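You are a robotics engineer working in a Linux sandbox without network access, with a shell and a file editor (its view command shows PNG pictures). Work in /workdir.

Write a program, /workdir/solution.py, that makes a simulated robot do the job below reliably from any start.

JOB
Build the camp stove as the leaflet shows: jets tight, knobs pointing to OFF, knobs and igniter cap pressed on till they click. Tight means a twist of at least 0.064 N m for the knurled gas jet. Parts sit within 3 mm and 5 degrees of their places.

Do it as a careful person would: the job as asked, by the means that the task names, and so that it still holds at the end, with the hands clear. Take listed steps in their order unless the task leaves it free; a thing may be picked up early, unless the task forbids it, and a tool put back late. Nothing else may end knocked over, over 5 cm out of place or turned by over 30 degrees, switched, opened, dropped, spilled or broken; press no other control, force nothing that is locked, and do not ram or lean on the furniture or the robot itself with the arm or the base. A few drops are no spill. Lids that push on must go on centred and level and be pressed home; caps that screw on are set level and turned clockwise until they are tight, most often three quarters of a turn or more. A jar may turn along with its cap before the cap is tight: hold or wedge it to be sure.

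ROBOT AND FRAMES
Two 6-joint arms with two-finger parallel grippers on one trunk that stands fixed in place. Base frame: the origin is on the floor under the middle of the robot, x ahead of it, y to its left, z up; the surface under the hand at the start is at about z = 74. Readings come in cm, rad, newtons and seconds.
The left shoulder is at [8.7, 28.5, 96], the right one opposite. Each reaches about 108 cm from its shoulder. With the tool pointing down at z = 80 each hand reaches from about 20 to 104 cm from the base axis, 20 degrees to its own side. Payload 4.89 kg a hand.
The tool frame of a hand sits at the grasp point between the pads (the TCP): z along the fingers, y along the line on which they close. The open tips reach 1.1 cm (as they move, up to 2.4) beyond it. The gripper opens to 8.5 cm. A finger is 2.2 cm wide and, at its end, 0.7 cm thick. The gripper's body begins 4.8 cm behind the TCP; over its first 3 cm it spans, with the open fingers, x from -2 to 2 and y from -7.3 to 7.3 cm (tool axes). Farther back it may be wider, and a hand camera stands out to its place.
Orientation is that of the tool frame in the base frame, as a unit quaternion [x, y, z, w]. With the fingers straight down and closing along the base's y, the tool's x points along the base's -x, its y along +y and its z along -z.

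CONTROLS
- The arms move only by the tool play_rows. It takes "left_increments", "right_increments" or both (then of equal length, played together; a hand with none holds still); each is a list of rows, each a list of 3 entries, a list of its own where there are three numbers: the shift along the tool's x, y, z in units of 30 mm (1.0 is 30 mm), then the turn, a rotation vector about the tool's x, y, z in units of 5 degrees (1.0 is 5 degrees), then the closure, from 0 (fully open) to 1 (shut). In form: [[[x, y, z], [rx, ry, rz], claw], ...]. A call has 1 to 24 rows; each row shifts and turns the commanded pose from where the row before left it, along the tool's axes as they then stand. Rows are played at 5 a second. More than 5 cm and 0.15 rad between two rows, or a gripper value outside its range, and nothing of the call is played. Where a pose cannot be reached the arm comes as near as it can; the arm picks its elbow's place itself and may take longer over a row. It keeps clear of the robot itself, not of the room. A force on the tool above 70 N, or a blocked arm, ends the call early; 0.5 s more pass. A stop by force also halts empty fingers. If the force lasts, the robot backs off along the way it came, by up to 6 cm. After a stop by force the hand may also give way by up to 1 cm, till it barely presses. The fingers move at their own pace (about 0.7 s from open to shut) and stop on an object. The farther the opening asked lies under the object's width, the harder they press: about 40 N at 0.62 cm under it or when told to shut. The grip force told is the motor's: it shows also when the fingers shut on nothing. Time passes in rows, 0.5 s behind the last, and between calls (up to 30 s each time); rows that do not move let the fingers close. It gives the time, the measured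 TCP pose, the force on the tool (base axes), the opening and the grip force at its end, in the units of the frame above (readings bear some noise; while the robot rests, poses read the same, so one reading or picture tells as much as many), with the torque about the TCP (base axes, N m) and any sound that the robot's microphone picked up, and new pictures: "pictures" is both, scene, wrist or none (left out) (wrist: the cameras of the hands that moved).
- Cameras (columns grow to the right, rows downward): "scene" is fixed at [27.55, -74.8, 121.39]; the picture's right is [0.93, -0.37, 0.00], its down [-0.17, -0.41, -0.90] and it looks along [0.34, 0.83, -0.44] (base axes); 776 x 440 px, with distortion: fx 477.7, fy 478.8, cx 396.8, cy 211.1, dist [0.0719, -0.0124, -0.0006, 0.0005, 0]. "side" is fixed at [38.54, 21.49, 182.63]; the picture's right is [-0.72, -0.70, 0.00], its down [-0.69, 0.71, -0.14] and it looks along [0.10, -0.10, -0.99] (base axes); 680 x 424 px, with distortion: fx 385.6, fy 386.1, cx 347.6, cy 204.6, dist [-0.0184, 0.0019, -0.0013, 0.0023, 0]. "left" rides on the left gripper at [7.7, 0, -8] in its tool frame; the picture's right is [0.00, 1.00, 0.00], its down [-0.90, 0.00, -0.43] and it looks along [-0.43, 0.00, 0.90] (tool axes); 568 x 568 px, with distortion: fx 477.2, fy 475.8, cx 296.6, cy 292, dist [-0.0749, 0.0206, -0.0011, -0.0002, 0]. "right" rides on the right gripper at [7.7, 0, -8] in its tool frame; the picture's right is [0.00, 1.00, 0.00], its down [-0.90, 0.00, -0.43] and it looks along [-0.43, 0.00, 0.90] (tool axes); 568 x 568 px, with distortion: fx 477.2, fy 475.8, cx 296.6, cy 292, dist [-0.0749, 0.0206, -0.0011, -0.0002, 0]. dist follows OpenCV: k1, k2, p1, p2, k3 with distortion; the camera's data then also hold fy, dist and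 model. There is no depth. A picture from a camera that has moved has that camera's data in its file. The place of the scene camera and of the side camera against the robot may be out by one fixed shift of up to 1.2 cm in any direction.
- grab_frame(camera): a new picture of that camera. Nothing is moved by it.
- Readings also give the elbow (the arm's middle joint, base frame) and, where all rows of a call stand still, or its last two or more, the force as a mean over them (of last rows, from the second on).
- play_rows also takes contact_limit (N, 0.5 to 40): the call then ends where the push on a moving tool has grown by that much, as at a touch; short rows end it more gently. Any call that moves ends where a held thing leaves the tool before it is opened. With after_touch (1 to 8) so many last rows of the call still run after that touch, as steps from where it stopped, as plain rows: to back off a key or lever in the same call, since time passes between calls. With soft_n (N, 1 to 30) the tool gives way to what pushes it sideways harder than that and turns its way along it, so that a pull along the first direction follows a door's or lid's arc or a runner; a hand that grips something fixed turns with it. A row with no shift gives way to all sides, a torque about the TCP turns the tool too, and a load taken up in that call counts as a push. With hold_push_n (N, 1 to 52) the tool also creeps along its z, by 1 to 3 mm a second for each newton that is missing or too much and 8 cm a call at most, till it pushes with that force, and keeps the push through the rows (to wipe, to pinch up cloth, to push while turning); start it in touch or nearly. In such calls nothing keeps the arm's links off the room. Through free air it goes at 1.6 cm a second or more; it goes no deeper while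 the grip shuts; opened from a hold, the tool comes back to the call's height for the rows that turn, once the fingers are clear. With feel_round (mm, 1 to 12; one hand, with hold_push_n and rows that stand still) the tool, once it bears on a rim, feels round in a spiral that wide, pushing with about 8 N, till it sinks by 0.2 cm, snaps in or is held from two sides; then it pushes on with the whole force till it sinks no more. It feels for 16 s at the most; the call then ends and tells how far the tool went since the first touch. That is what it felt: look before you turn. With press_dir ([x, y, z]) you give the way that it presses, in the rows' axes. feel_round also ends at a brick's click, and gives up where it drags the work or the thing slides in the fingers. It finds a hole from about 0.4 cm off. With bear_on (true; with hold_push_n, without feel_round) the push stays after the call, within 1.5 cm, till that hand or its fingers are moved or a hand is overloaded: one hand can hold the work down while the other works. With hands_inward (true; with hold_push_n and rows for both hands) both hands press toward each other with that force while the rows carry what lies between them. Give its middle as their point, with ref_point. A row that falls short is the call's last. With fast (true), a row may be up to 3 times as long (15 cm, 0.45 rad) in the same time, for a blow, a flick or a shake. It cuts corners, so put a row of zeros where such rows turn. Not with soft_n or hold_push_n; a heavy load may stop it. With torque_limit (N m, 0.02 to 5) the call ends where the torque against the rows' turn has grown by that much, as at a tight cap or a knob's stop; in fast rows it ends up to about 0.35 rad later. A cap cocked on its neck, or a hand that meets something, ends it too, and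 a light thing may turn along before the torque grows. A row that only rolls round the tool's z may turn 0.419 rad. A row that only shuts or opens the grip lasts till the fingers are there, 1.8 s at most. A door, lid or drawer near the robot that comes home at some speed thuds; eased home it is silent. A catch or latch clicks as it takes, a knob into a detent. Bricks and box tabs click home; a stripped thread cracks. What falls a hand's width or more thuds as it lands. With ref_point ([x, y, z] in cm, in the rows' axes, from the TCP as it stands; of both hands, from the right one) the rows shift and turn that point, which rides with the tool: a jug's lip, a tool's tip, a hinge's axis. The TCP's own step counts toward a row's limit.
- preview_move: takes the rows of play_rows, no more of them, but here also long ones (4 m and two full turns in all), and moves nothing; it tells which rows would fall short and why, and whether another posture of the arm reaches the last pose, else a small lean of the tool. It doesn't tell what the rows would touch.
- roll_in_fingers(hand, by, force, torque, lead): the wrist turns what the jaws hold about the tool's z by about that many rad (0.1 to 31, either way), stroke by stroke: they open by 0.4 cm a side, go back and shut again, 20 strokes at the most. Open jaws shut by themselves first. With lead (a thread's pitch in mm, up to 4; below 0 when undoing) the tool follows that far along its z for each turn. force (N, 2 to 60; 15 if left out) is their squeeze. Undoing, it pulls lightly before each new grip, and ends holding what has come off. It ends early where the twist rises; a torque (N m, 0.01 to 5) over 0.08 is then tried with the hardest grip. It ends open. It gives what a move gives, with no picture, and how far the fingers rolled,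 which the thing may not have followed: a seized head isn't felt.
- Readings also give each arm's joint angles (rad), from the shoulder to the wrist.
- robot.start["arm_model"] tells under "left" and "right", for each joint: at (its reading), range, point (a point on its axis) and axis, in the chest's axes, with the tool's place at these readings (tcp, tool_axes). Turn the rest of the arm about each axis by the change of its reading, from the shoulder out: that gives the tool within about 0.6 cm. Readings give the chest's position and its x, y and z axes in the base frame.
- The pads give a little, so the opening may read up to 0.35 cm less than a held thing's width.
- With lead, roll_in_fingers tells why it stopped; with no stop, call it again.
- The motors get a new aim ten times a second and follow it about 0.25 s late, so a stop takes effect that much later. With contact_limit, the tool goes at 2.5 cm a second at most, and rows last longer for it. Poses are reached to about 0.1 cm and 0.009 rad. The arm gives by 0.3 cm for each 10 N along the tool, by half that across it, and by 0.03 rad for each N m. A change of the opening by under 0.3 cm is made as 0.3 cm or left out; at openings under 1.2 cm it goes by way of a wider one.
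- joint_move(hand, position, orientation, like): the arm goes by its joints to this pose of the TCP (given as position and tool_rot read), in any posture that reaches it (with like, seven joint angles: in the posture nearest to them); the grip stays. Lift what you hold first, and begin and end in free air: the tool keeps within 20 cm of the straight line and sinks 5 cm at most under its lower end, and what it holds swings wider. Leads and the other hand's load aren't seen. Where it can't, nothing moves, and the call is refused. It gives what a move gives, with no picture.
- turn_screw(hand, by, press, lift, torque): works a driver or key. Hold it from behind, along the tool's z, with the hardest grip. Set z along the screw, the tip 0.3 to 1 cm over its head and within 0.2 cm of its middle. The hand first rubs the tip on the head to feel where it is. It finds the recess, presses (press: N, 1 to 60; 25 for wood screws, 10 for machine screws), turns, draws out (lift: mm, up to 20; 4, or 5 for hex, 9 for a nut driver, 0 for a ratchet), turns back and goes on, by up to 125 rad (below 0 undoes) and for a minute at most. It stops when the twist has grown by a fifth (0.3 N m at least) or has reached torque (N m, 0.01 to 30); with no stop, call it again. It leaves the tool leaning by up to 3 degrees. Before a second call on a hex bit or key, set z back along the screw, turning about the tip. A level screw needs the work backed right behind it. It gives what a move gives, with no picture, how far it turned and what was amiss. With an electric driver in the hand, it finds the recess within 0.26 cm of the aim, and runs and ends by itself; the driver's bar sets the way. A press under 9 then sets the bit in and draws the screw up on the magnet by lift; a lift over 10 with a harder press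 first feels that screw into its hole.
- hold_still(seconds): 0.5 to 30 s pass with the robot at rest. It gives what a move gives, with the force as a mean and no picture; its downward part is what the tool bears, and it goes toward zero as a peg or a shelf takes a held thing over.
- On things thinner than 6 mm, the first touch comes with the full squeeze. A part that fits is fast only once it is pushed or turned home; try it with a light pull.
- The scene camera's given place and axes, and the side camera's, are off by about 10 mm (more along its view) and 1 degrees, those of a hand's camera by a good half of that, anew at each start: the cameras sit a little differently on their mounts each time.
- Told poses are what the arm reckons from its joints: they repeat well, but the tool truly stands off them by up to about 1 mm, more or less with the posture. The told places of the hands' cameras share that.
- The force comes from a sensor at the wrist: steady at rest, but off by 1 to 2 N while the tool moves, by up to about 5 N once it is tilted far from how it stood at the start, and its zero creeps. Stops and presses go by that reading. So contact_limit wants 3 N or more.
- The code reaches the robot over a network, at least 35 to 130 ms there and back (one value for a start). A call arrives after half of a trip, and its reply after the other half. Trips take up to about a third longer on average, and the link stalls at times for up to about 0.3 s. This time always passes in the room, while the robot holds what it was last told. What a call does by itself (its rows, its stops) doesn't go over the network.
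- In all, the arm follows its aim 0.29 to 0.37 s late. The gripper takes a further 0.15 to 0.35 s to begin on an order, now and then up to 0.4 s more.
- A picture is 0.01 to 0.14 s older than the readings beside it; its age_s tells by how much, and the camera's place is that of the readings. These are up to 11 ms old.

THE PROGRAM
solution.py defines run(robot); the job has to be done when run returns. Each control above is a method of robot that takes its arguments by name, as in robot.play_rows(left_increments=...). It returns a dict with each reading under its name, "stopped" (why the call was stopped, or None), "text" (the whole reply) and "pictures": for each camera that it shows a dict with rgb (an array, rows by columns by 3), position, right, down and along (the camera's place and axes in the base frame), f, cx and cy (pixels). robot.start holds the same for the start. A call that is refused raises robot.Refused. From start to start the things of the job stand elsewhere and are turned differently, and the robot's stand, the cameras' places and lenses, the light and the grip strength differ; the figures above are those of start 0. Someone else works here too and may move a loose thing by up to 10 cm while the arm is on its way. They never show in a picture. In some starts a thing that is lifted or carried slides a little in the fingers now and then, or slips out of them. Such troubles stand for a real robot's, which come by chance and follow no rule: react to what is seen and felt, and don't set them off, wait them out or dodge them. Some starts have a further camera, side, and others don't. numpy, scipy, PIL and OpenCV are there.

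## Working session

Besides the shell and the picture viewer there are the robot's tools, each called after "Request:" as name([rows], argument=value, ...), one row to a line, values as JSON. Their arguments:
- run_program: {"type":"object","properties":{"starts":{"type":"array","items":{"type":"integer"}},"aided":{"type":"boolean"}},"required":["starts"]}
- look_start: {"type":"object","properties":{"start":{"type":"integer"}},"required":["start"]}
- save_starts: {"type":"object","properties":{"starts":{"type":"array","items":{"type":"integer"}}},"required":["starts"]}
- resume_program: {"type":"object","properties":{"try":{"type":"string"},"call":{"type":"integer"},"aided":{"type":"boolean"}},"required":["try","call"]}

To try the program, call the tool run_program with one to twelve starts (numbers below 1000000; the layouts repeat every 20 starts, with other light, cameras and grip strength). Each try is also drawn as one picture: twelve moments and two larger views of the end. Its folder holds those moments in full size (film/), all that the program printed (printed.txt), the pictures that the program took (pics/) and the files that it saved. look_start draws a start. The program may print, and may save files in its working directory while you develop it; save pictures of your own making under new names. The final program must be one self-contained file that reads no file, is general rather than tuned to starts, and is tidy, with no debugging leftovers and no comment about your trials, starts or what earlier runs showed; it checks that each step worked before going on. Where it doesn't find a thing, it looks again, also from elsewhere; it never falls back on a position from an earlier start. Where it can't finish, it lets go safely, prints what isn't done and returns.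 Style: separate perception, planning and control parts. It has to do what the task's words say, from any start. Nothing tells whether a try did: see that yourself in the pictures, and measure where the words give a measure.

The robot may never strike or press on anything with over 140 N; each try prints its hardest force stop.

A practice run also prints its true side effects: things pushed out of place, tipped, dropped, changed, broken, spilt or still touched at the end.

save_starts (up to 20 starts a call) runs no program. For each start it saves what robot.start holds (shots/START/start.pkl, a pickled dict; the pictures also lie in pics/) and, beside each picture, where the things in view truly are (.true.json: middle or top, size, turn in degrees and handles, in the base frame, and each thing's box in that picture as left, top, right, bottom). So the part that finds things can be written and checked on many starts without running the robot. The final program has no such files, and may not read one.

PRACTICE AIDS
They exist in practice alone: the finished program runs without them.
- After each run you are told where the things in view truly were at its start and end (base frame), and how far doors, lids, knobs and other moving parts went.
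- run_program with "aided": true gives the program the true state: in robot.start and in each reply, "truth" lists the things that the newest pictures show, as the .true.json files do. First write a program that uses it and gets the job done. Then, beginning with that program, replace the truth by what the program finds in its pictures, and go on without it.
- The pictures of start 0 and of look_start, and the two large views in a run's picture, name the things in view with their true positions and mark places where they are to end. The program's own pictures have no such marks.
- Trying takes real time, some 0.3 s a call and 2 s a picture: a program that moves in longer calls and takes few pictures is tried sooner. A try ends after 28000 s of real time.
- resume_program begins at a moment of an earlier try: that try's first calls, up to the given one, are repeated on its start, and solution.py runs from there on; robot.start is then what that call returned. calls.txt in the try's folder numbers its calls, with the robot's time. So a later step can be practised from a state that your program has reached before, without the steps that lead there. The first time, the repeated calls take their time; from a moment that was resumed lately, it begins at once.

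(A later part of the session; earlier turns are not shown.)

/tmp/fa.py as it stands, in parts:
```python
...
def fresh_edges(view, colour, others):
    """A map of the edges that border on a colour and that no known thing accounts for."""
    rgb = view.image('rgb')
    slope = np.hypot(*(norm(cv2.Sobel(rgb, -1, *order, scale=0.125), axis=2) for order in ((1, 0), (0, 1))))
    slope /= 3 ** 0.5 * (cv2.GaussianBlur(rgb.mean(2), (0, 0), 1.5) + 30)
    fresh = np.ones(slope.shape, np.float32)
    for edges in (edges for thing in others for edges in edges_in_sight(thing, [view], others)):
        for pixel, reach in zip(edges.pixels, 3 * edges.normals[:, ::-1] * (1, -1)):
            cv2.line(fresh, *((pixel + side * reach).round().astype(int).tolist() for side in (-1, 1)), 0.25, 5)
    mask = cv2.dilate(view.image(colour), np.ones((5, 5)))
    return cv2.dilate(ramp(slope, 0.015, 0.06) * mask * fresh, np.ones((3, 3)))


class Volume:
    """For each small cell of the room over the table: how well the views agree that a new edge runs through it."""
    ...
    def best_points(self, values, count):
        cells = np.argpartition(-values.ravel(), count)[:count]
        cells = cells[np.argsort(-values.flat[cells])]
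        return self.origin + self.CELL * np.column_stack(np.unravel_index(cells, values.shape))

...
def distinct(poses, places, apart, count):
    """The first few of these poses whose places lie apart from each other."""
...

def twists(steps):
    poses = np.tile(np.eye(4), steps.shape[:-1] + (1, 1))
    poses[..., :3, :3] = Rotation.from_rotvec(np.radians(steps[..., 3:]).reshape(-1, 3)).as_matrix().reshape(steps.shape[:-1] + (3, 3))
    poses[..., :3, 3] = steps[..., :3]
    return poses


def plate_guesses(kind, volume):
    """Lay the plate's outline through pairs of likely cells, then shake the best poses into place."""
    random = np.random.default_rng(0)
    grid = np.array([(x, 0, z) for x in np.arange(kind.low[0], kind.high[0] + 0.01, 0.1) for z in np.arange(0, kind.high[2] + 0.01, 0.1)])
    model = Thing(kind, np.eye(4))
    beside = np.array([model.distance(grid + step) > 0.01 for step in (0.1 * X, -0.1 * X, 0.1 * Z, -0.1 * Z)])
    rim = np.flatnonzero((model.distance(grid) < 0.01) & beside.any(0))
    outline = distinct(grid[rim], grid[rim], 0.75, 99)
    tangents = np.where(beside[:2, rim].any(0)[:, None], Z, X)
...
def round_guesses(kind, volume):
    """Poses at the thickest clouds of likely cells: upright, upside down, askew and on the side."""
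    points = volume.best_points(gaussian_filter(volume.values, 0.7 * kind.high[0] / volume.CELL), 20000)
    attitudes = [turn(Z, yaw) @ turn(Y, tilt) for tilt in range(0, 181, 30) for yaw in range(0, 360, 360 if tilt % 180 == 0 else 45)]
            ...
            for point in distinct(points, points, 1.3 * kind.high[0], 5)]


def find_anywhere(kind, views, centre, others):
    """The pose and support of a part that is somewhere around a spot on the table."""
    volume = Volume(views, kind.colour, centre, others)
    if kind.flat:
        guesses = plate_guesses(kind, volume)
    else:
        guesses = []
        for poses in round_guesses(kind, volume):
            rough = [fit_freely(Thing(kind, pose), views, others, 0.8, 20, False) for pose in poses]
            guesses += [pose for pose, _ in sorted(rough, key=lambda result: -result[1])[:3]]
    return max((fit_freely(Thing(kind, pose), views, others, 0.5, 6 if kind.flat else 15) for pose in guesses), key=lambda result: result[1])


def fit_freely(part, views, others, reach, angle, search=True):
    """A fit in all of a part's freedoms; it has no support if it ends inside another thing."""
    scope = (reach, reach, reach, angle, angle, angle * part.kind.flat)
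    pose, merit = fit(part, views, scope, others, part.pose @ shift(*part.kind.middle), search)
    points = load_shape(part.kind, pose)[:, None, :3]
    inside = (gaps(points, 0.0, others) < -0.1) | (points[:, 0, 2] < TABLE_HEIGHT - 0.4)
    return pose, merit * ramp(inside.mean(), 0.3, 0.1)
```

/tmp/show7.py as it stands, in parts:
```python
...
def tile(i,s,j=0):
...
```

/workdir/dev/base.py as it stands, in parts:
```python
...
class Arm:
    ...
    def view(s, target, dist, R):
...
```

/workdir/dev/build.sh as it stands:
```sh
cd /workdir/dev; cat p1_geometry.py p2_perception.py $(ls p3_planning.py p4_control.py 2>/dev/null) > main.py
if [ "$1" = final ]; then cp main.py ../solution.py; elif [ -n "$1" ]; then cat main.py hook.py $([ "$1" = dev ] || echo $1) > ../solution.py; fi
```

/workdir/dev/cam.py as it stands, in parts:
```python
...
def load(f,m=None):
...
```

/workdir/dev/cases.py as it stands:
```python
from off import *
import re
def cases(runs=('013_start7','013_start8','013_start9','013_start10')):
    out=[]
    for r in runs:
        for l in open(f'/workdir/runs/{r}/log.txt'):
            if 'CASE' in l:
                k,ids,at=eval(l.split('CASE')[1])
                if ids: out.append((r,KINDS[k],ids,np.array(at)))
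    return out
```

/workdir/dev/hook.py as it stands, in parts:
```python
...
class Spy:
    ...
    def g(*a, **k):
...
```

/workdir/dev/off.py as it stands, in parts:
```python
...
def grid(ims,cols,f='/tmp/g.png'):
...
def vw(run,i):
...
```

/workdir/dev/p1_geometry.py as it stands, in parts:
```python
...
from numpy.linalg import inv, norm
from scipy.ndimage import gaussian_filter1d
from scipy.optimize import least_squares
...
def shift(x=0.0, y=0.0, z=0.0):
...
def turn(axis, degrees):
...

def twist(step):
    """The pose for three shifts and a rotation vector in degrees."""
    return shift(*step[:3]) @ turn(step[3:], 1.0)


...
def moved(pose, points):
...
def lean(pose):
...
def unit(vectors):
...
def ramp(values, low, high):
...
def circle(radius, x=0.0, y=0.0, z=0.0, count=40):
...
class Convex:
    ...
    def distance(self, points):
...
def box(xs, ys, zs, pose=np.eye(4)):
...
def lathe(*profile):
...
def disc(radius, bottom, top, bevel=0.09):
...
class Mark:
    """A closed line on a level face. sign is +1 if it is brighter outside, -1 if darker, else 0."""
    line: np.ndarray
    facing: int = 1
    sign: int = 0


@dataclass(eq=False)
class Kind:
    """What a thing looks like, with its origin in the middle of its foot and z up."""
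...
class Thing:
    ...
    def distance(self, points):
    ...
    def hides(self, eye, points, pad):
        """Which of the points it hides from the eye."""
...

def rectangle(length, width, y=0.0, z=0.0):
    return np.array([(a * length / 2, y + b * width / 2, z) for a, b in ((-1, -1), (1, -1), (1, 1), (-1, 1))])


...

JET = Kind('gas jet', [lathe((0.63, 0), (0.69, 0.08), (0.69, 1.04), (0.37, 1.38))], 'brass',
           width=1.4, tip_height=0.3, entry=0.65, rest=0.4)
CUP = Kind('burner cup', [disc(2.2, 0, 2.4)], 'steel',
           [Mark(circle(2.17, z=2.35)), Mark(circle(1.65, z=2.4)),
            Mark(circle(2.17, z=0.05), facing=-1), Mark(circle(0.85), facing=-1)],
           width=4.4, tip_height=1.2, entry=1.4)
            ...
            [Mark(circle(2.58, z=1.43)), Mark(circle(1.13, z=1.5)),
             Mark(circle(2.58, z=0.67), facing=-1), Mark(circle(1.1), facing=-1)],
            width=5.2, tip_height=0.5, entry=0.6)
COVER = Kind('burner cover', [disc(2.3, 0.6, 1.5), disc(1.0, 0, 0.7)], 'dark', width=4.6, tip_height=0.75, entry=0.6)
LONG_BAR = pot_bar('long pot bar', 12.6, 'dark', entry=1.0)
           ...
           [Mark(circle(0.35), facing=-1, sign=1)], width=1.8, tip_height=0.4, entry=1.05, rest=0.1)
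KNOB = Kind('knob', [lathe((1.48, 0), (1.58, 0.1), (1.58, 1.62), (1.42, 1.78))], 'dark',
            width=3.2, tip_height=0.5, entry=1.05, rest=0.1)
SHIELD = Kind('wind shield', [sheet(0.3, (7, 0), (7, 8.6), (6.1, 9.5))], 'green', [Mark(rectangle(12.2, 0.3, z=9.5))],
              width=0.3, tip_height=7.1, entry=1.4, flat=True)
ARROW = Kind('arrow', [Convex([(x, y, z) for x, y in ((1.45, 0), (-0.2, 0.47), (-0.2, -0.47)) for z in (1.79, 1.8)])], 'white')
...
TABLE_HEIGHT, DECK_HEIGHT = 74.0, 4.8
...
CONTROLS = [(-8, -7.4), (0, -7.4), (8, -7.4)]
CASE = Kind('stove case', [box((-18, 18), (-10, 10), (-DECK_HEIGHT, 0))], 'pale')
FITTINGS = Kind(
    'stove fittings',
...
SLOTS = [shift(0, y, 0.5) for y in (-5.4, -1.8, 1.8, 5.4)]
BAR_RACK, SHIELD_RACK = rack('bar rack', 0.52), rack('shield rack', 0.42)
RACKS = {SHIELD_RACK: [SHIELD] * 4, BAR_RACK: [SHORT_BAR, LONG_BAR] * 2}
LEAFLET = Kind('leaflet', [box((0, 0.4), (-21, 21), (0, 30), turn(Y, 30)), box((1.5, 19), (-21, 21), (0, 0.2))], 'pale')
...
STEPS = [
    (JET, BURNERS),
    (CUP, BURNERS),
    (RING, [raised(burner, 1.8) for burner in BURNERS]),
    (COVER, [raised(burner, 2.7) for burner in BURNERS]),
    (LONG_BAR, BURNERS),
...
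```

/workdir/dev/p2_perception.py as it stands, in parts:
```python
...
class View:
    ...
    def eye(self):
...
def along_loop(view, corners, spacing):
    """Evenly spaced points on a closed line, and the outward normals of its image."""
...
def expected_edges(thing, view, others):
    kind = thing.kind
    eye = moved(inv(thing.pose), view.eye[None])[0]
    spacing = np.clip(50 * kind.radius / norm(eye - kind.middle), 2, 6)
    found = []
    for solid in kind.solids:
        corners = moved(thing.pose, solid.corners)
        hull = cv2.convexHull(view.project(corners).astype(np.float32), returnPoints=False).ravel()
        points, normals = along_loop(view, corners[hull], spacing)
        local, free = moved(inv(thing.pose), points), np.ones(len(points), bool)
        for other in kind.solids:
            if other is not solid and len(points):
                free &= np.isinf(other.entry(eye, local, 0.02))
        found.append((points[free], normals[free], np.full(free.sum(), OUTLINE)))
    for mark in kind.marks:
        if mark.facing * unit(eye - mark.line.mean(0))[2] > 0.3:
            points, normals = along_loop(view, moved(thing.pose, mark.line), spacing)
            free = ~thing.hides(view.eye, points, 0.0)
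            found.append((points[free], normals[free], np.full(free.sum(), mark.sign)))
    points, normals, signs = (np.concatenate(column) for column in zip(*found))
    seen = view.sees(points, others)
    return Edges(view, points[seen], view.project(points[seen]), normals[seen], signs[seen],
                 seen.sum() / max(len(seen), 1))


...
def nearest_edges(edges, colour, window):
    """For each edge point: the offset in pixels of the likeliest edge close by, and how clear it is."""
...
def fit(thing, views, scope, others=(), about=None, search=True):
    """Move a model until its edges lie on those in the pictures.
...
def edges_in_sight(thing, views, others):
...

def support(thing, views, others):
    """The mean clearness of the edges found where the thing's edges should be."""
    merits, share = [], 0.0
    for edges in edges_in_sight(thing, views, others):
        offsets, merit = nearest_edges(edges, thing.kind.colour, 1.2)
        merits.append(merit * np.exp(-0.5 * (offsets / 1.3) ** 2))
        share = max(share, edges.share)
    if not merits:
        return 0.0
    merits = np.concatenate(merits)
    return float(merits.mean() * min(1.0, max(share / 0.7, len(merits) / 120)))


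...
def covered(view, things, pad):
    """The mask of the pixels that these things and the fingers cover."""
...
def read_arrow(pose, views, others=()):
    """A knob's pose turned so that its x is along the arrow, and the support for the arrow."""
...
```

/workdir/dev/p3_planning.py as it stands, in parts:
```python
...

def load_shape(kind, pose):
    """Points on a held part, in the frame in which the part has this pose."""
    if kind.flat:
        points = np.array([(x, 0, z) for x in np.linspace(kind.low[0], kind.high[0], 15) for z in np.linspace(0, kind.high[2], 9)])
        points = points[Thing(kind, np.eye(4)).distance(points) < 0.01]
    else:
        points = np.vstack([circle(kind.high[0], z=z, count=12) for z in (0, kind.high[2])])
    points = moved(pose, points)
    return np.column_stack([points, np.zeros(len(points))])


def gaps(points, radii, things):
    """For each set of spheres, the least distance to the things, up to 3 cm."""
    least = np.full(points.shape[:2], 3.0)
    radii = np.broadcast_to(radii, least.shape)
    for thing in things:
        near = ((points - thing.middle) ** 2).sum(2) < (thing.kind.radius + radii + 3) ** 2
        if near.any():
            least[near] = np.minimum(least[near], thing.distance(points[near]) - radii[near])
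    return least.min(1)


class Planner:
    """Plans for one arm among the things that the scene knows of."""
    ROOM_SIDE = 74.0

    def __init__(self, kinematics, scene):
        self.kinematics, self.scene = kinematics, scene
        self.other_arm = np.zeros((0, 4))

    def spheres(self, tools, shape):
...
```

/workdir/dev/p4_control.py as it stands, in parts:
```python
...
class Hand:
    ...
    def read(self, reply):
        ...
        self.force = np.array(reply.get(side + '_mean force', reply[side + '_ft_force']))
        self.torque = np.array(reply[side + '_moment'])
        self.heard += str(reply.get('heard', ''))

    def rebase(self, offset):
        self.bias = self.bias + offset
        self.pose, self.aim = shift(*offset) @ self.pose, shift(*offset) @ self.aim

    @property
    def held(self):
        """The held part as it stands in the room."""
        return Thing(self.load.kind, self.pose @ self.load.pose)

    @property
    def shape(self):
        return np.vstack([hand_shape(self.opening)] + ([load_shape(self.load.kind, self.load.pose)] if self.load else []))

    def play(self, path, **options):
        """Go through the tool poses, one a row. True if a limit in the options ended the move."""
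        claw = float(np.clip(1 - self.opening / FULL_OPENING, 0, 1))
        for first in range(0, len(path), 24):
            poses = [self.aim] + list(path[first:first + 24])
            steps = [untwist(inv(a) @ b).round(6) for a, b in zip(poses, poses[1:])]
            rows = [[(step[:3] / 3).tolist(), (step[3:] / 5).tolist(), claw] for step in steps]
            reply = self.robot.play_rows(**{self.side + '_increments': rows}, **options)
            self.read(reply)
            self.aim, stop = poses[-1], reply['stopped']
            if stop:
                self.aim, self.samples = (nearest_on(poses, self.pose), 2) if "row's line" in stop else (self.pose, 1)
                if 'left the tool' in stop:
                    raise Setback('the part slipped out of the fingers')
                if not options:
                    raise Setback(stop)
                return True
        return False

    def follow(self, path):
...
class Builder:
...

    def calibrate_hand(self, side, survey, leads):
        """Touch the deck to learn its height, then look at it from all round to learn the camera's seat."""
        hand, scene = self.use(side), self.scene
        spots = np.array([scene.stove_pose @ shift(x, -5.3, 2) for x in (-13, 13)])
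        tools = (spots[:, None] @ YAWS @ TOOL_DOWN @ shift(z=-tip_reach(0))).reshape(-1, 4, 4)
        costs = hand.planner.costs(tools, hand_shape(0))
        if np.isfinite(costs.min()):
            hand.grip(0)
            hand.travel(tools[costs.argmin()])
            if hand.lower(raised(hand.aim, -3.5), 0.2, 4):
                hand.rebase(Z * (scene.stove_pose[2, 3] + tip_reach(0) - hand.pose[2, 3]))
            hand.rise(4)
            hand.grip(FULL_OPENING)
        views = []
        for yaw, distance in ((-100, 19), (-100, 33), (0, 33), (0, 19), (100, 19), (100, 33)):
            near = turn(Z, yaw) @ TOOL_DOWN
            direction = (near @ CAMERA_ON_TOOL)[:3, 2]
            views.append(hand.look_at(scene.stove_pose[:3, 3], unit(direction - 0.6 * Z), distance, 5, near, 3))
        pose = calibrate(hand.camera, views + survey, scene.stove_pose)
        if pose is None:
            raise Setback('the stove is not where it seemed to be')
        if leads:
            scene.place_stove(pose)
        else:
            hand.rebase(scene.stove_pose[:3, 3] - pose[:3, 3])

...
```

View /tmp/g.png

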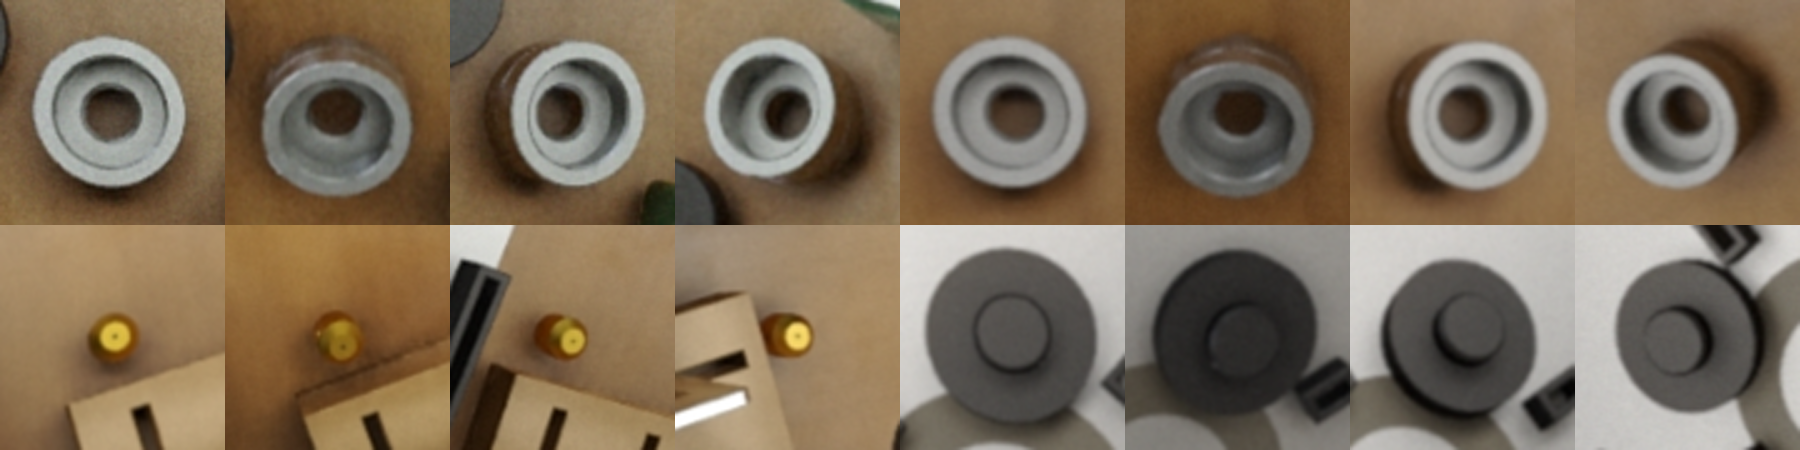

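```bash
cd /workdir/dev; python - <<'EOF'
import re
s=open('p1_geometry.py').read()
s=s.replace("from scipy.ndimage import gaussian_filter1d","from scipy.ndimage import gaussian_filter, gaussian_filter1d, maximum_filter")
s=s.replace('''def twist(step):
    """The pose for three shifts and a rotation vector in degrees."""
    return shift(*step[:3]) @ turn(step[3:], 1.0)
''','''def twist(steps):
    """The pose for three shifts and a rotation vector in degrees, or an array of such poses."""
    steps = np.asarray(steps, float)
    poses = np.tile(np.eye(4), steps.shape[:-1] + (1, 1))
    rotations = Rotation.from_rotvec(np.radians(steps[..., 3:]).reshape(-1, 3)).as_matrix()
    poses[..., :3, :3], poses[..., :3, 3] = rotations.reshape(steps.shape[:-1] + (3, 3)), steps[..., :3]
    return poses
''')
s=s.replace('''    facing: int = 1
    sign: int = 0
''','''    facing: int = 1
    sign: int = 0
    sunk: bool = False      # it lies in a hollow and shows only from steeply above
''')
s=s.replace("""JET = Kind('gas jet', [lathe((0.63, 0), (0.69, 0.08), (0.69, 1.04), (0.37, 1.38))], 'brass',
""","""JET = Kind('gas jet', [lathe((0.63, 0), (0.69, 0.08), (0.69, 1.04), (0.37, 1.38))], 'brass',
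           [Mark(circle(0.39, z=1.38), sign=-1), Mark(circle(0.33), facing=-1, sign=1)],
""")
s=s.replace("Mark(circle(1.65, z=2.4)),\n","Mark(circle(1.65, z=2.4)), Mark(circle(0.8, z=0.95), sunk=True),\n")
s=s.replace("Mark(circle(2.58, z=0.67), facing=-1), Mark(circle(1.1), facing=-1)],","Mark(circle(2.58, z=0.67), facing=-1), Mark(circle(1.5), facing=-1), Mark(circle(1.1), facing=-1)],")
s=s.replace("""disc(1.0, 0, 0.7)], 'dark', width=4.6, tip_height=0.75, entry=0.6)""","""disc(1.0, 0, 0.7)], 'dark', [Mark(circle(0.97), facing=-1)],
             width=4.6, tip_height=0.75, entry=0.6)""")
s=s.replace("""(1.42, 1.78))], 'dark',
            width=3.2""","""(1.42, 1.78))], 'dark',
            [Mark(circle(0.35), facing=-1, sign=1)], width=3.2""")
s=s.replace('''    @property
    def middle(self):
        return moved(self.pose, self.kind.middle[None])[0]
''','''    @property
    def middle(self):
        return moved(self.pose, self.kind.middle[None])[0]

    @property
    def centred(self):
        return self.pose @ shift(*self.kind.middle)

    def turned(self, axis, degrees):
        """Its pose after a turn about one of its own axes through its middle."""
        return self.centred @ turn(axis, degrees) @ shift(*-self.kind.middle)

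    def skin(self):
        """Points spread over a part."""
        kind = self.kind
        if kind.flat:
            points = np.array([(x, 0, z) for x in np.linspace(kind.low[0], kind.high[0], 15)
                               for z in np.linspace(0, kind.high[2], 9)])
            return moved(self.pose, points[Thing(kind, np.eye(4)).distance(points) < 0.01])
        return moved(self.pose, np.vstack([solid.corners[::3] for solid in kind.solids]))
''')
s=s.replace('''def rectangle(length''','''def gaps(points, radii, things):
    """For each set of spheres, the least distance to the things, up to 3 cm."""
    least = np.full(points.shape[:2], 3.0)
    radii = np.broadcast_to(radii, least.shape)
    for thing in things:
        near = ((points - thing.middle) ** 2).sum(2) < (thing.kind.radius + radii + 3) ** 2
        if near.any():
            least[near] = np.minimum(least[near], thing.distance(points[near]) - radii[near])
    return least.min(1)


def rectangle(length''',1)
open('p1_geometry.py','w').write(s)

s=open('p3_planning.py').read()
a=s.index('def load_shape'); b=s.index('class Planner')
s=s[:a]+'''def load_shape(part):
    points = part.skin()
    return np.column_stack([points, np.zeros(len(points))])


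'''+s[b:]
open('p3_planning.py','w').write(s)
s=open('p4_control.py').read()
s=s.replace("load_shape(self.load.kind, self.load.pose)","load_shape(self.load)")
open('p4_control.py','w').write(s)

s=open('p2_perception.py').read()
s=s.replace('''        if mark.facing * unit(eye - mark.line.mean(0))[2] > 0.3:
            points, normals = along_loop(view, moved(thing.pose, mark.line), spacing)
            free = ~thing.hides(view.eye, points, 0.0)
''','''        if mark.facing * unit(eye - mark.line.mean(0))[2] > (0.85 if mark.sunk else 0.3):
            points, normals = along_loop(view, moved(thing.pose, mark.line), spacing)
            free = mark.sunk | ~thing.hides(view.eye, points, 0.0)
''')
a=s.index('def support('); b=s.index('def calibrate')
s=s[:a]+'''def edge_merits(thing, views, others):
    """How clear an edge is found at each point where the thing should show one, and the share of it in sight."""
    merits, share = [np.zeros(0)], 0.0
    for edges in edges_in_sight(thing, views, [other for other in others if other is not thing]):
        offsets, merit = nearest_edges(edges, thing.kind.colour, 1.2)
        merits.append(merit * np.exp(-0.5 * (offsets / 1.3) ** 2))
        share = max(share, edges.share)
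    return np.concatenate(merits), share


def support(thing, views, others):
    merits, share = edge_merits(thing, views, others)
    return float(merits.mean() * min(1.0, max(share / 0.7, len(merits) / 120))) if len(merits) else 0.0


'''+s[b:]
fa=open('/tmp/fa.py').read()
a=fa.index('def twists'); b=fa.index('def plate_guesses'); fa=fa[:a]+fa[b:]
fa=fa.replace('twists(','twist(')
fa=fa.replace("""    fresh = np.ones(slope.shape, np.float32)
""","""    fresh = np.where(covered(view, [thing for thing in others if thing.kind is LEAFLET], 0), 0.4, 1).astype(np.float32)
""")
fa=fa[:fa.index('def find_anywhere')]+'''def fit_freely(part, views, others, reach, angle, search=True):
    """Fit a part in all its freedoms. Returns it with the evidence for it, which is below 0 if it isn't there."""
    scope = (reach, reach, reach, angle, angle, angle * part.kind.flat)
    part = Thing(part.kind, fit(part, views, scope, others, part.centred, search)[0])
    points = part.skin()
    inside = (gaps(points[:, None], 0.0, others) < -0.12) | (points[:, 2] < TABLE_HEIGHT - 0.5)
    merits, _ = edge_merits(part, views, others)
    return part, (merits * ramp(inside.mean(), 0.4, 0.2) - 0.25).sum() - 1


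def right_way_up(part, views, others):
    """Parts look much the same when turned over, so fit both ways and weigh the fine detail."""
    options = []
    for pose in (part.pose, part.turned(X, 180)):
        option, evidence = fit_freely(Thing(part.kind, pose), views, others, 0.3, 6)
        if part.kind is KNOB:
            option.pose = read_arrow(option.pose, views, others + [option])[0]
            evidence += (edge_merits(Thing(ARROW, option.pose), views, others + [option])[0] - 0.25).sum()
        options.append((evidence, option))
    return max(options, key=lambda option: option[0])[1]


def find_anywhere(kind, views, centre, likely, others):
    """A part that is at one of the likely poses or anywhere around a spot on the table, and the support for it."""
    volume, guesses = Volume(views, kind.colour, centre, others), list(likely)
    if kind.flat:
        guesses += list(plate_guesses(kind, volume))
    else:
        for poses in round_guesses(kind, volume):
            rough = [fit_freely(Thing(kind, pose), views[:3], others, 0.8, 20, False) for pose in poses]
            guesses += [part.pose for part, _ in sorted(rough, key=lambda result: -result[1])[:3]]
    fits = [fit_freely(Thing(kind, pose), views, others, 0.5, 7 if kind.flat else 15) for pose in guesses]
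    part, evidence = max(fits, key=lambda result: result[1])
    part = right_way_up(part, views, others)
    return part, support(part, views, others) * (evidence > 0)
'''
s+='\n'+fa
open('p2_perception.py','w').write(s)
EOF
sh build.sh
cat > /tmp/t7.py <<'EOF'
import sys; sys.path.insert(0,'/workdir/dev')
from cases import *
C=cases(); sel=[int(a) for a in sys.argv[2:]] or range(len(C)); out=sys.argv[1]
import os
R=pickle.load(open('/tmp/known.pkl','rb')) if os.path.exists('/tmp/known.pkl') else {}
def context(i):
    r,kind,ids,at=C[i]; V=[vw(r,j) for j in ids]
    others=V[0].things+[Thing(C[j][1],p) for j,(p,m) in R.items() if j<i and C[j][0]==r and m>.4]
    likely=[]
    if kind.flat:
        for rack in [t for t in others if t.kind in RACKS and kind in RACKS[t.kind]]:
            rack.pose=fit(rack,V,(1,1,0,0,0,3),others)[0]
            for t in others:
                if t.kind.flat and rack.distance(t.pose[None,:3,3]+.3*Z)[0]<0: t.pose=fit(t,V,(.6,.05,0,5,0,0),others)[0]
            likely+=[rack.pose@s for s in SLOTS]
    S=[t for t in others if t.kind is CASE][0].pose
    likely+=[S@s for s in dict(STEPS)[kind]]
    return V,others,likely
if __name__=='__main__':
  for i in sel:
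    r,kind,ids,at=C[i]; t=time.time(); V,others,likely=context(i)
    p,m=find_anywhere(kind,V,np.r_[at[:2],74],likely,others); R[i]=(p.pose,m)
    print(i,kind.name.split()[-1],'%.2f'%m,p.middle.round(1),'%.0f'%lean(p.pose),'%.0fs'%(time.time()-t),flush=True)
    pickle.dump({j:R[j] for j in sel if j in R},open(out,'wb'))
EOF
export OMP_NUM_THREADS=1; (python /tmp/t7.py /tmp/r0.pkl $(seq 0 29) > /tmp/o0.txt 2>&1 &  python /tmp/t7.py /tmp/r1.pkl $(seq 30 59) > /tmp/o1.txt 2>&1; wait); cat /tmp/o0.txt /tmp/o1.txt | sed 's/  */ /g' | paste - - - | cut -c1-150; python /tmp/show7.py
```

```text
0 jet 0.63 [56.8 14.1 79.5] 90 12s	1 jet 0.62 [ 45.4 -26.1 74.7] 2 10s	2 cup 0.62 [ 50. -38.6 75.2] 1 14s
3 ring 0.61 [ 45.7 -12.8 74.7] 179 16s	4 cover 0.71 [ 51.1 -29.2 74.7] 1 12s	5 bar 0.63 [64.1 -8. 82. ] 0 7s
6 bar 0.47 [73.1 36.1 77.6] 1 5s	7 bar 0.45 [64.1 -8. 82. ] 0 5s	8 cap 0.74 [61.7 10.8 79.7] 87 11s
9 knob 0.60 [48.4 8.7 75. ] 6 12s	10 knob 0.69 [55.5 -8. 79.8] 2 13s	11 shield 0.64 [69.6 -8.7 84.3] 30 4s
12 shield 0.63 [ 73.7 -32.2 79.2] 6 4s	13 shield 0.63 [ 73.9 -35.9 79.2] 5 3s	14 shield 0.47 [ 71.8 -26. 81.2] 12 4s
15 jet 0.64 [63.3 23.6 74.8] 2 11s	16 jet 0.59 [ 47.7 -31.3 74.7] 1 10s	17 cup 0.66 [ 59.8 -21.1 75.2] 0 15s
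18 ring 0.65 [ 53.8 -12.1 74.6] 0 16s	19 cover 0.28 [ 71.3 -15.8 81.8] 93 14s	20 bar 0.56 [72. 28.9 77.6] 3 5s
21 bar 0.52 [71. 9.3 82.7] 11 5s	22 bar 0.53 [71. 9. 82.7] 9 5s	23 cap 0.60 [58.4 11.1 74.9] 86 11s
24 knob 0.59 [50.1 1.4 75. ] 6 13s	25 knob 0.56 [ 58.4 -15.6 75.6] 90 14s	26 shield 0.61 [ 78. -12.2 84.9] 0 4s
27 shield 0.65 [79.5 7.9 84.3] 9 5s	28 shield 0.62 [70.4 19.9 78.1] 28 5s	29 shield 0.29 [ 71.5 -19.2 84.2] 22 5s
30 jet 0.66 [74.8 18.9 79.5] 0 13s	31 jet 0.54 [ 69.9 -32.1 74.7] 2 10s	32 cup 0.61 [64.1 -0.3 75.2] 1 17s
33 ring 0.56 [75.7 -7. 79.5] 1 17s	34 cover 0.28 [81.8 15.1 82.2] 1 17s	35 bar 0.68 [81.7 33.4 76.2] 88 5s
36 bar 0.58 [81.9 29.3 77.7] 5 5s	37 bar 0.49 [82.2 -0.8 82. ] 9 5s	38 cap 0.64 [ 76.8 -23. 74.8] 84 8s
39 knob 0.67 [64.5 -8.8 75. ] 4 13s	40 knob 0.40 [71.2 1.6 79.9] 120 14s	41 shield 0.62 [ 86.1 -14.1 78.3] 76 3s
42 shield 0.66 [95.2 15.7 75.7] 109 3s	43 shield 0.61 [82.5 -1.4 83.8] 22 4s	44 shield 0.60 [ 87.9 -24.5 76.1] 89 4s
45 jet 0.64 [59.4 17. 74.8] 3 12s	46 jet 0.55 [72. -0.2 79.5] 91 13s	47 cup 0.62 [ 69.3 -19.3 75.2] 1 14s
48 ring 0.61 [ 58.8 -14.7 74.7] 1 15s	49 cover 0.26 [74.3 -6.2 82.1] 72 16s	50 bar 0.66 [83.5 31.8 74.1] 88 4s
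51 bar 0.52 [74.6 18.7 82.7] 8 5s	52 bar 0.49 [86.5 37.8 77.7] 2 4s	53 cap 0.80 [65.6 10. 79.8] 2 13s
54 knob 0.58 [60.6 9.7 75. ] 5 14s	55 knob 0.00 [70.5 6.1 79.8] 141 14s	56 shield 0.61 [ 82. -28.6 79.1] 0 4s
57 shield 0.61 [ 83.7 -22.6 80.3] 23 4s	58 shield 0.62 [ 85.7 -18. 79.2] 6 4s	59 shield 0.42 [ 79.6 -16.1 81. ] 12 4s
```

View /tmp/h.png

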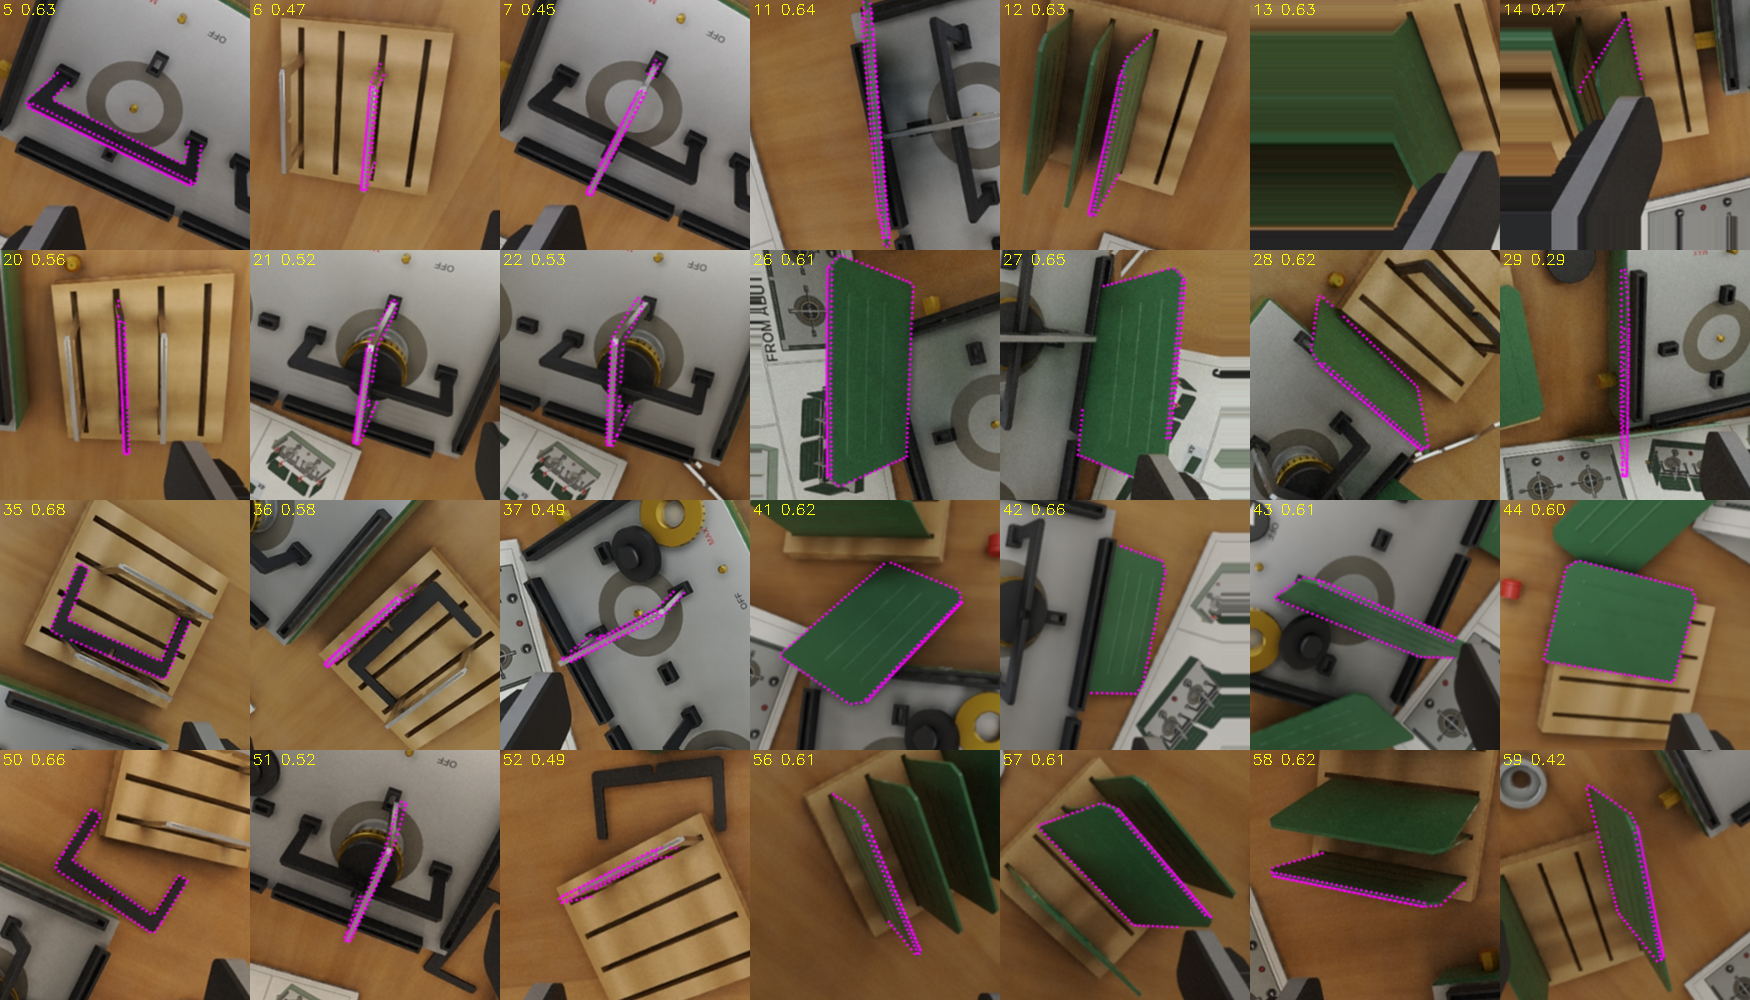

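```bash
cd /workdir/dev; python - <<'EOF'
s=open('p2_perception.py').read()
s=s.replace("""    fresh = np.where(covered(view, [thing for thing in others if thing.kind is LEAFLET], 0), 0.4, 1).astype(np.float32)
""","""    detailed = [thing for thing in others if thing.kind is not CASE and thing.kind not in RACKS]
    fresh = np.where(covered(view, detailed, 0.1), 0.4, 1).astype(np.float32)
""")
s=s.replace("for point in distinct(points, points, 1.3 * kind.high[0], 5)]","for point in distinct(points, points, 1.3 * kind.high[0], 6)]")
open('p2_perception.py','w').write(s)
s=open('p1_geometry.py').read()
a=s.index("CASE = Kind("); b=s.index("FITTINGS = Kind")
s=s[:a]+"CASE = Kind('stove case', [box((-18, 18), (-10, 10), (-DECK_HEIGHT, 0))], 'pale', [Mark(rectangle(36, 20))])\n"+s[b:]
open('p1_geometry.py','w').write(s)
import pickle
R={}
for f in ('/tmp/r0.pkl','/tmp/r1.pkl'): R.update(pickle.load(open(f,'rb')))
pickle.dump(R,open('/tmp/known.pkl','wb'))
EOF
sh build.sh; cat > /tmp/d7.py <<'EOF'
import sys; a=sys.argv[1:]; sys.argv=['x','x']; exec(open('/tmp/t7.py').read().split("if __name__")[0])
ims=[]
for i in map(int,a):
    r,kind,ids,at=C[i]; V,others,likely=context(i); vol=Volume(V,kind.colour,np.r_[at[:2],74],others)
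    G=plate_guesses(kind,vol) if kind.flat else [g[0] for g in round_guesses(kind,vol)]
    print(i,at,[tuple(Thing(kind,g).middle.round(1)) for g in G[:6]])
    if kind.flat: print([round(fit_freely(Thing(kind,g),V,others,.5,7)[1]) for g in G], [(t.kind.name,t.pose[:3,3].round(1)) for t in others if t.kind in (SHIELD,SHIELD_RACK)])
    v=V[1]; ims+=[cv2.resize(x,(330,330),interpolation=cv2.INTER_AREA) for x in (v.raw[...,::-1],cv2.cvtColor((255*fresh_edges(v,kind.colour,others)).astype(np.uint8),8))]
grid(ims,6)
EOF
python /tmp/d7.py 19 34 40 49 55 29 | sed 's/np.float64//g'
```

```text
19 [ 64.4 -16.4  86.5] [((65.6), (-20.9), (74.3)), ((88.1), (-8.9), (80.0)), ((64.7), (-23.9), (74.3)), ((64.7), (-17.9), (74.3)), ((65.0), (-20.3), (77.3)), ((62.6), (-20.9), (74.3))]
34 [81.1 -5.  85.4] [((80.2), (-6.2), (81.2)), ((95.2), (-8.0), (74.3)), ((96.4), (-2.9), (74.3)), ((94.6), (-11.0), (74.3)), ((97.0), (0.1), (74.3)), ((79.6), (-3.2), (80.9))]
40 [72.9 -0.3 83.3] [((72.0), (1.8), (80.3)), ((96.6), (-3.9), (74.3)), ((96.6), (-6.0), (74.3)), ((79.5), (-5.4), (80.9)), ((69.9), (1.8), (79.7)), ((96.6), (-1.8), (74.3))]
49 [74.2  2.  86.5] [((71.5), (5.9), (80.6)), ((71.8), (5.3), (83.6)), ((71.5), (2.9), (80.6)), ((74.5), (5.9), (80.6)), ((68.5), (5.9), (80.3)), ((71.5), (8.9), (80.3))]
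55 [65.3  1.7 83.7] [((70.4), (6.2), (80.3)), ((72.5), (6.2), (80.3)), ((70.7), (4.1), (80.3)), ((70.7), (8.3), (80.0)), ((71.0), (5.9), (82.4)), ((68.3), (5.9), (80.3))]
29 [ 73.3 -30.7  79.4] [((73.4), (-29.7), (76.4)), ((73.3), (-29.7), (76.4))]
[189, 188] [('shield rack', array([ 73.2, -32.8,  74. ])), ('wind shield', array([ 78. , -12.2,  80.1])), ('wind shield', array([79. ,  7.3, 79.6])), ('wind shield', array([70.3, 22.2, 73.9]))]
```

View /tmp/g.png

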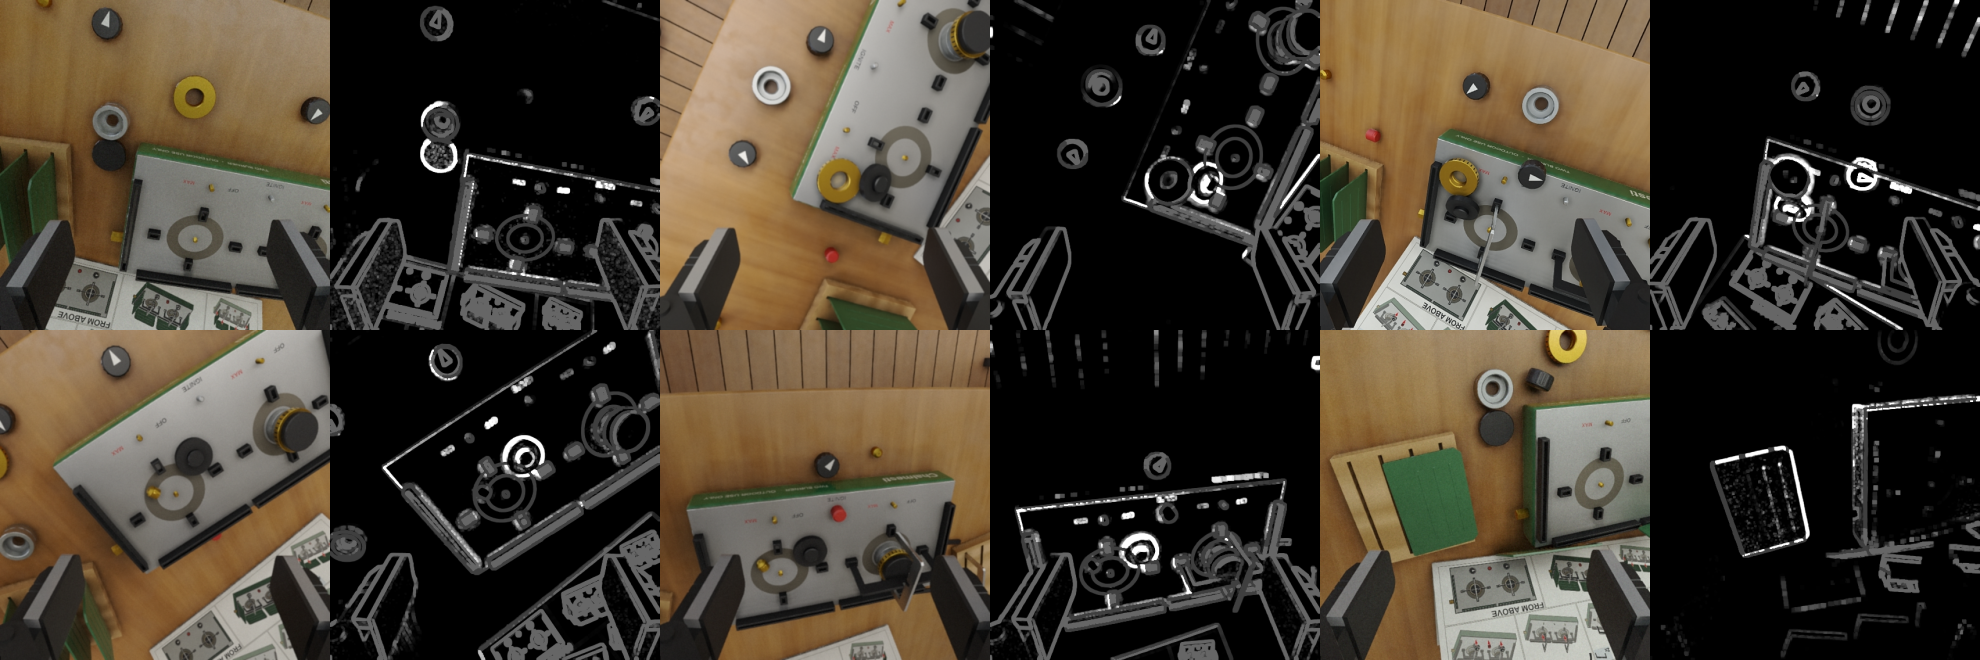

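```bash
cd /workdir/dev; python - <<'EOF'
s=open('p2_perception.py').read()
a=s.index('def round_guesses'); b=s.index('def fit_freely')
s=s[:a]+'''def round_guesses(kind, volume):
    """Lay the part's rims into the thickest clouds of likely cells: upright, upside down, askew and on its side."""
    clouds = volume.best_points(gaussian_filter(volume.values, 0.7 * kind.high[0] / volume.CELL), 20000)
    attitudes = np.array([turn(Z, yaw) @ turn(Y, tilt) @ shift(*-kind.middle)
                          for tilt in range(0, 181, 30) for yaw in range(0, 360, 45 if tilt % 180 else 360)])
    rims = moved(attitudes, kind.solids[0].corners[::5])
    steps = np.array(list(itertools.product(np.linspace(-1, 1, 9), repeat=3))) * 0.7 * kind.high[0]
    for cloud in distinct(clouds, clouds, 1.3 * kind.high[0], 5):
        scores = volume.at(volume.wide, cloud + steps[:, None, None] + rims).mean(2)
        yield [shift(*cloud + step) @ attitude for step, attitude in zip(steps[scores.argmax(0)], attitudes)]


'''+s[b:]
s=s.replace("""    wide = gaussian_filter(maximum_filter(volume.values, 2), 1.0)
""","").replace("volume.at(wide","volume.at(volume.wide")
s=s.replace("""(np.maximum(seen.sum(0), 2.5) + 0.3)) ** 2
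""","""(np.maximum(seen.sum(0), 2.5) + 0.3)) ** 2
        self.wide = gaussian_filter(self.values, 1.1)
""")
s=s.replace("""            rough = [fit_freely(Thing(kind, pose), views[:3], others, 0.8, 20, False) for pose in poses]
            guesses += [part.pose for part, _ in sorted(rough, key=lambda result: -result[1])[:3]]
""","""            rough = [fit_freely(Thing(kind, pose), views[:3], others, 0.8, 20, False) for pose in poses]
            guesses += [part.pose for part, _ in sorted(rough, key=lambda result: -result[1])[:3]] + [poses[0], poses[-1]]
""")
s=s.replace("others, 0.5, 7 if kind.flat else 15) for pose in guesses]","others, *((0.5, 7) if kind.flat else (0.9, 15))) for pose in guesses]")
open('p2_perception.py','w').write(s)
s=open('p1_geometry.py').read()
s=s.replace(", maximum_filter","")
open('p1_geometry.py','w').write(s)
EOF
sh build.sh; rm /tmp/known.pkl
export OMP_NUM_THREADS=1; (python /tmp/t7.py /tmp/r0.pkl $(seq 0 29) > /tmp/o0.txt 2>&1 &  python /tmp/t7.py /tmp/r1.pkl $(seq 30 59) > /tmp/o1.txt 2>&1; wait); cat /tmp/o0.txt /tmp/o1.txt | sed -e 's/  */ /g' -e 's/ [0-9]*s$//' | paste - - - - | cut -c1-170; python /tmp/show7.py 19 34 40 49
```

```text
0 jet 0.63 [56.8 14.1 79.5] 91	1 jet 0.62 [ 45.4 -26.1 74.7] 2	2 cup 0.62 [ 50. -38.6 75.2] 1	3 ring 0.61 [ 45.7 -12.8 74.7] 179
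4 cover 0.70 [ 51.1 -29.2 74.7] 1	5 bar 0.63 [64.1 -8. 82. ] 0	6 bar 0.47 [73.1 36.1 77.6] 1	7 bar 0.45 [64.1 -8. 82. ] 0
8 cap 0.74 [61.7 10.8 79.7] 87	9 knob 0.60 [48.4 8.7 75. ] 7	10 knob 0.69 [55.5 -8. 79.8] 2	11 shield 0.64 [69.6 -8.7 84.3] 30
12 shield 0.63 [ 73.7 -32.2 79.2] 6	13 shield 0.66 [ 73.9 -35.9 79.2] 6	14 shield 0.47 [ 71.9 -26.5 79.8] 14	15 jet 0.64 [63.3 23.6 74.8] 2
16 jet 0.59 [ 47.7 -31.4 74.7] 2	17 cup 0.66 [ 59.8 -21.1 75.2] 0	18 ring 0.64 [ 53.8 -12.1 74.6] 0	19 cover 0.56 [ 64.1 -21. 74.7] 3
20 bar 0.57 [72. 28.9 77.6] 3	21 bar 0.52 [71. 9.3 82.7] 11	22 bar 0.53 [71. 9. 82.7] 9	23 cap 0.56 [58.4 11.1 75. ] 94
24 knob 0.59 [50.1 1.4 75. ] 3	25 knob 0.56 [ 58.4 -15.6 75.6] 90	26 shield 0.61 [ 78. -12.2 84.9] 0	27 shield 0.49 [80.2 8. 84.2] 7
28 shield 0.62 [70.4 19.9 78.1] 28	29 shield 0.65 [ 73.4 -29.6 76.1] 91	30 jet 0.66 [74.8 18.9 79.5] 1	31 jet 0.54 [ 69.9 -32.1 74.7] 2
32 cup 0.61 [64.1 -0.3 75.2] 1	33 ring 0.56 [75.7 -7. 79.5] 0	34 cover 0.47 [79.6 -5.4 80.2] 166	35 bar 0.68 [81.7 33.4 76.2] 90
36 bar 0.58 [81.9 29.3 77.7] 5	37 bar 0.49 [82.2 -0.7 82. ] 7	38 cap 0.64 [ 76.8 -23. 74.8] 84	39 knob 0.67 [64.5 -8.8 75. ] 5
40 knob 0.66 [71.3 1.6 79.7] 2	41 shield 0.62 [ 86.1 -14.1 78.3] 76	42 shield 0.66 [95.2 15.7 75.7] 109	43 shield 0.62 [82.5 -1.4 83.8] 22
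44 shield 0.60 [ 87.9 -24.5 76.1] 89	45 jet 0.64 [59.4 17. 74.8] 2	46 jet 0.55 [72. -0.2 79.5] 92	47 cup 0.62 [ 69.3 -19.3 75.2] 1
48 ring 0.61 [ 58.8 -14.7 74.7] 1	49 cover 0.54 [71.1 6.2 79.5] 176	50 bar 0.66 [83.5 31.8 74.1] 88	51 bar 0.52 [74.6 18.7 82.7] 8
52 bar 0.49 [86.5 37.8 77.7] 2	53 cap 0.80 [65.6 10. 79.8] 1	54 knob 0.58 [60.6 9.7 75. ] 5	55 knob 0.00 [75.2 23.9 82.5] 117
56 shield 0.61 [ 82. -28.7 79.1] 0	57 shield 0.61 [ 83.7 -22.6 80.3] 23	58 shield 0.62 [ 85.7 -18. 79.2] 6	59 shield 0.43 [ 79.7 -16.1 80.7] 12
```

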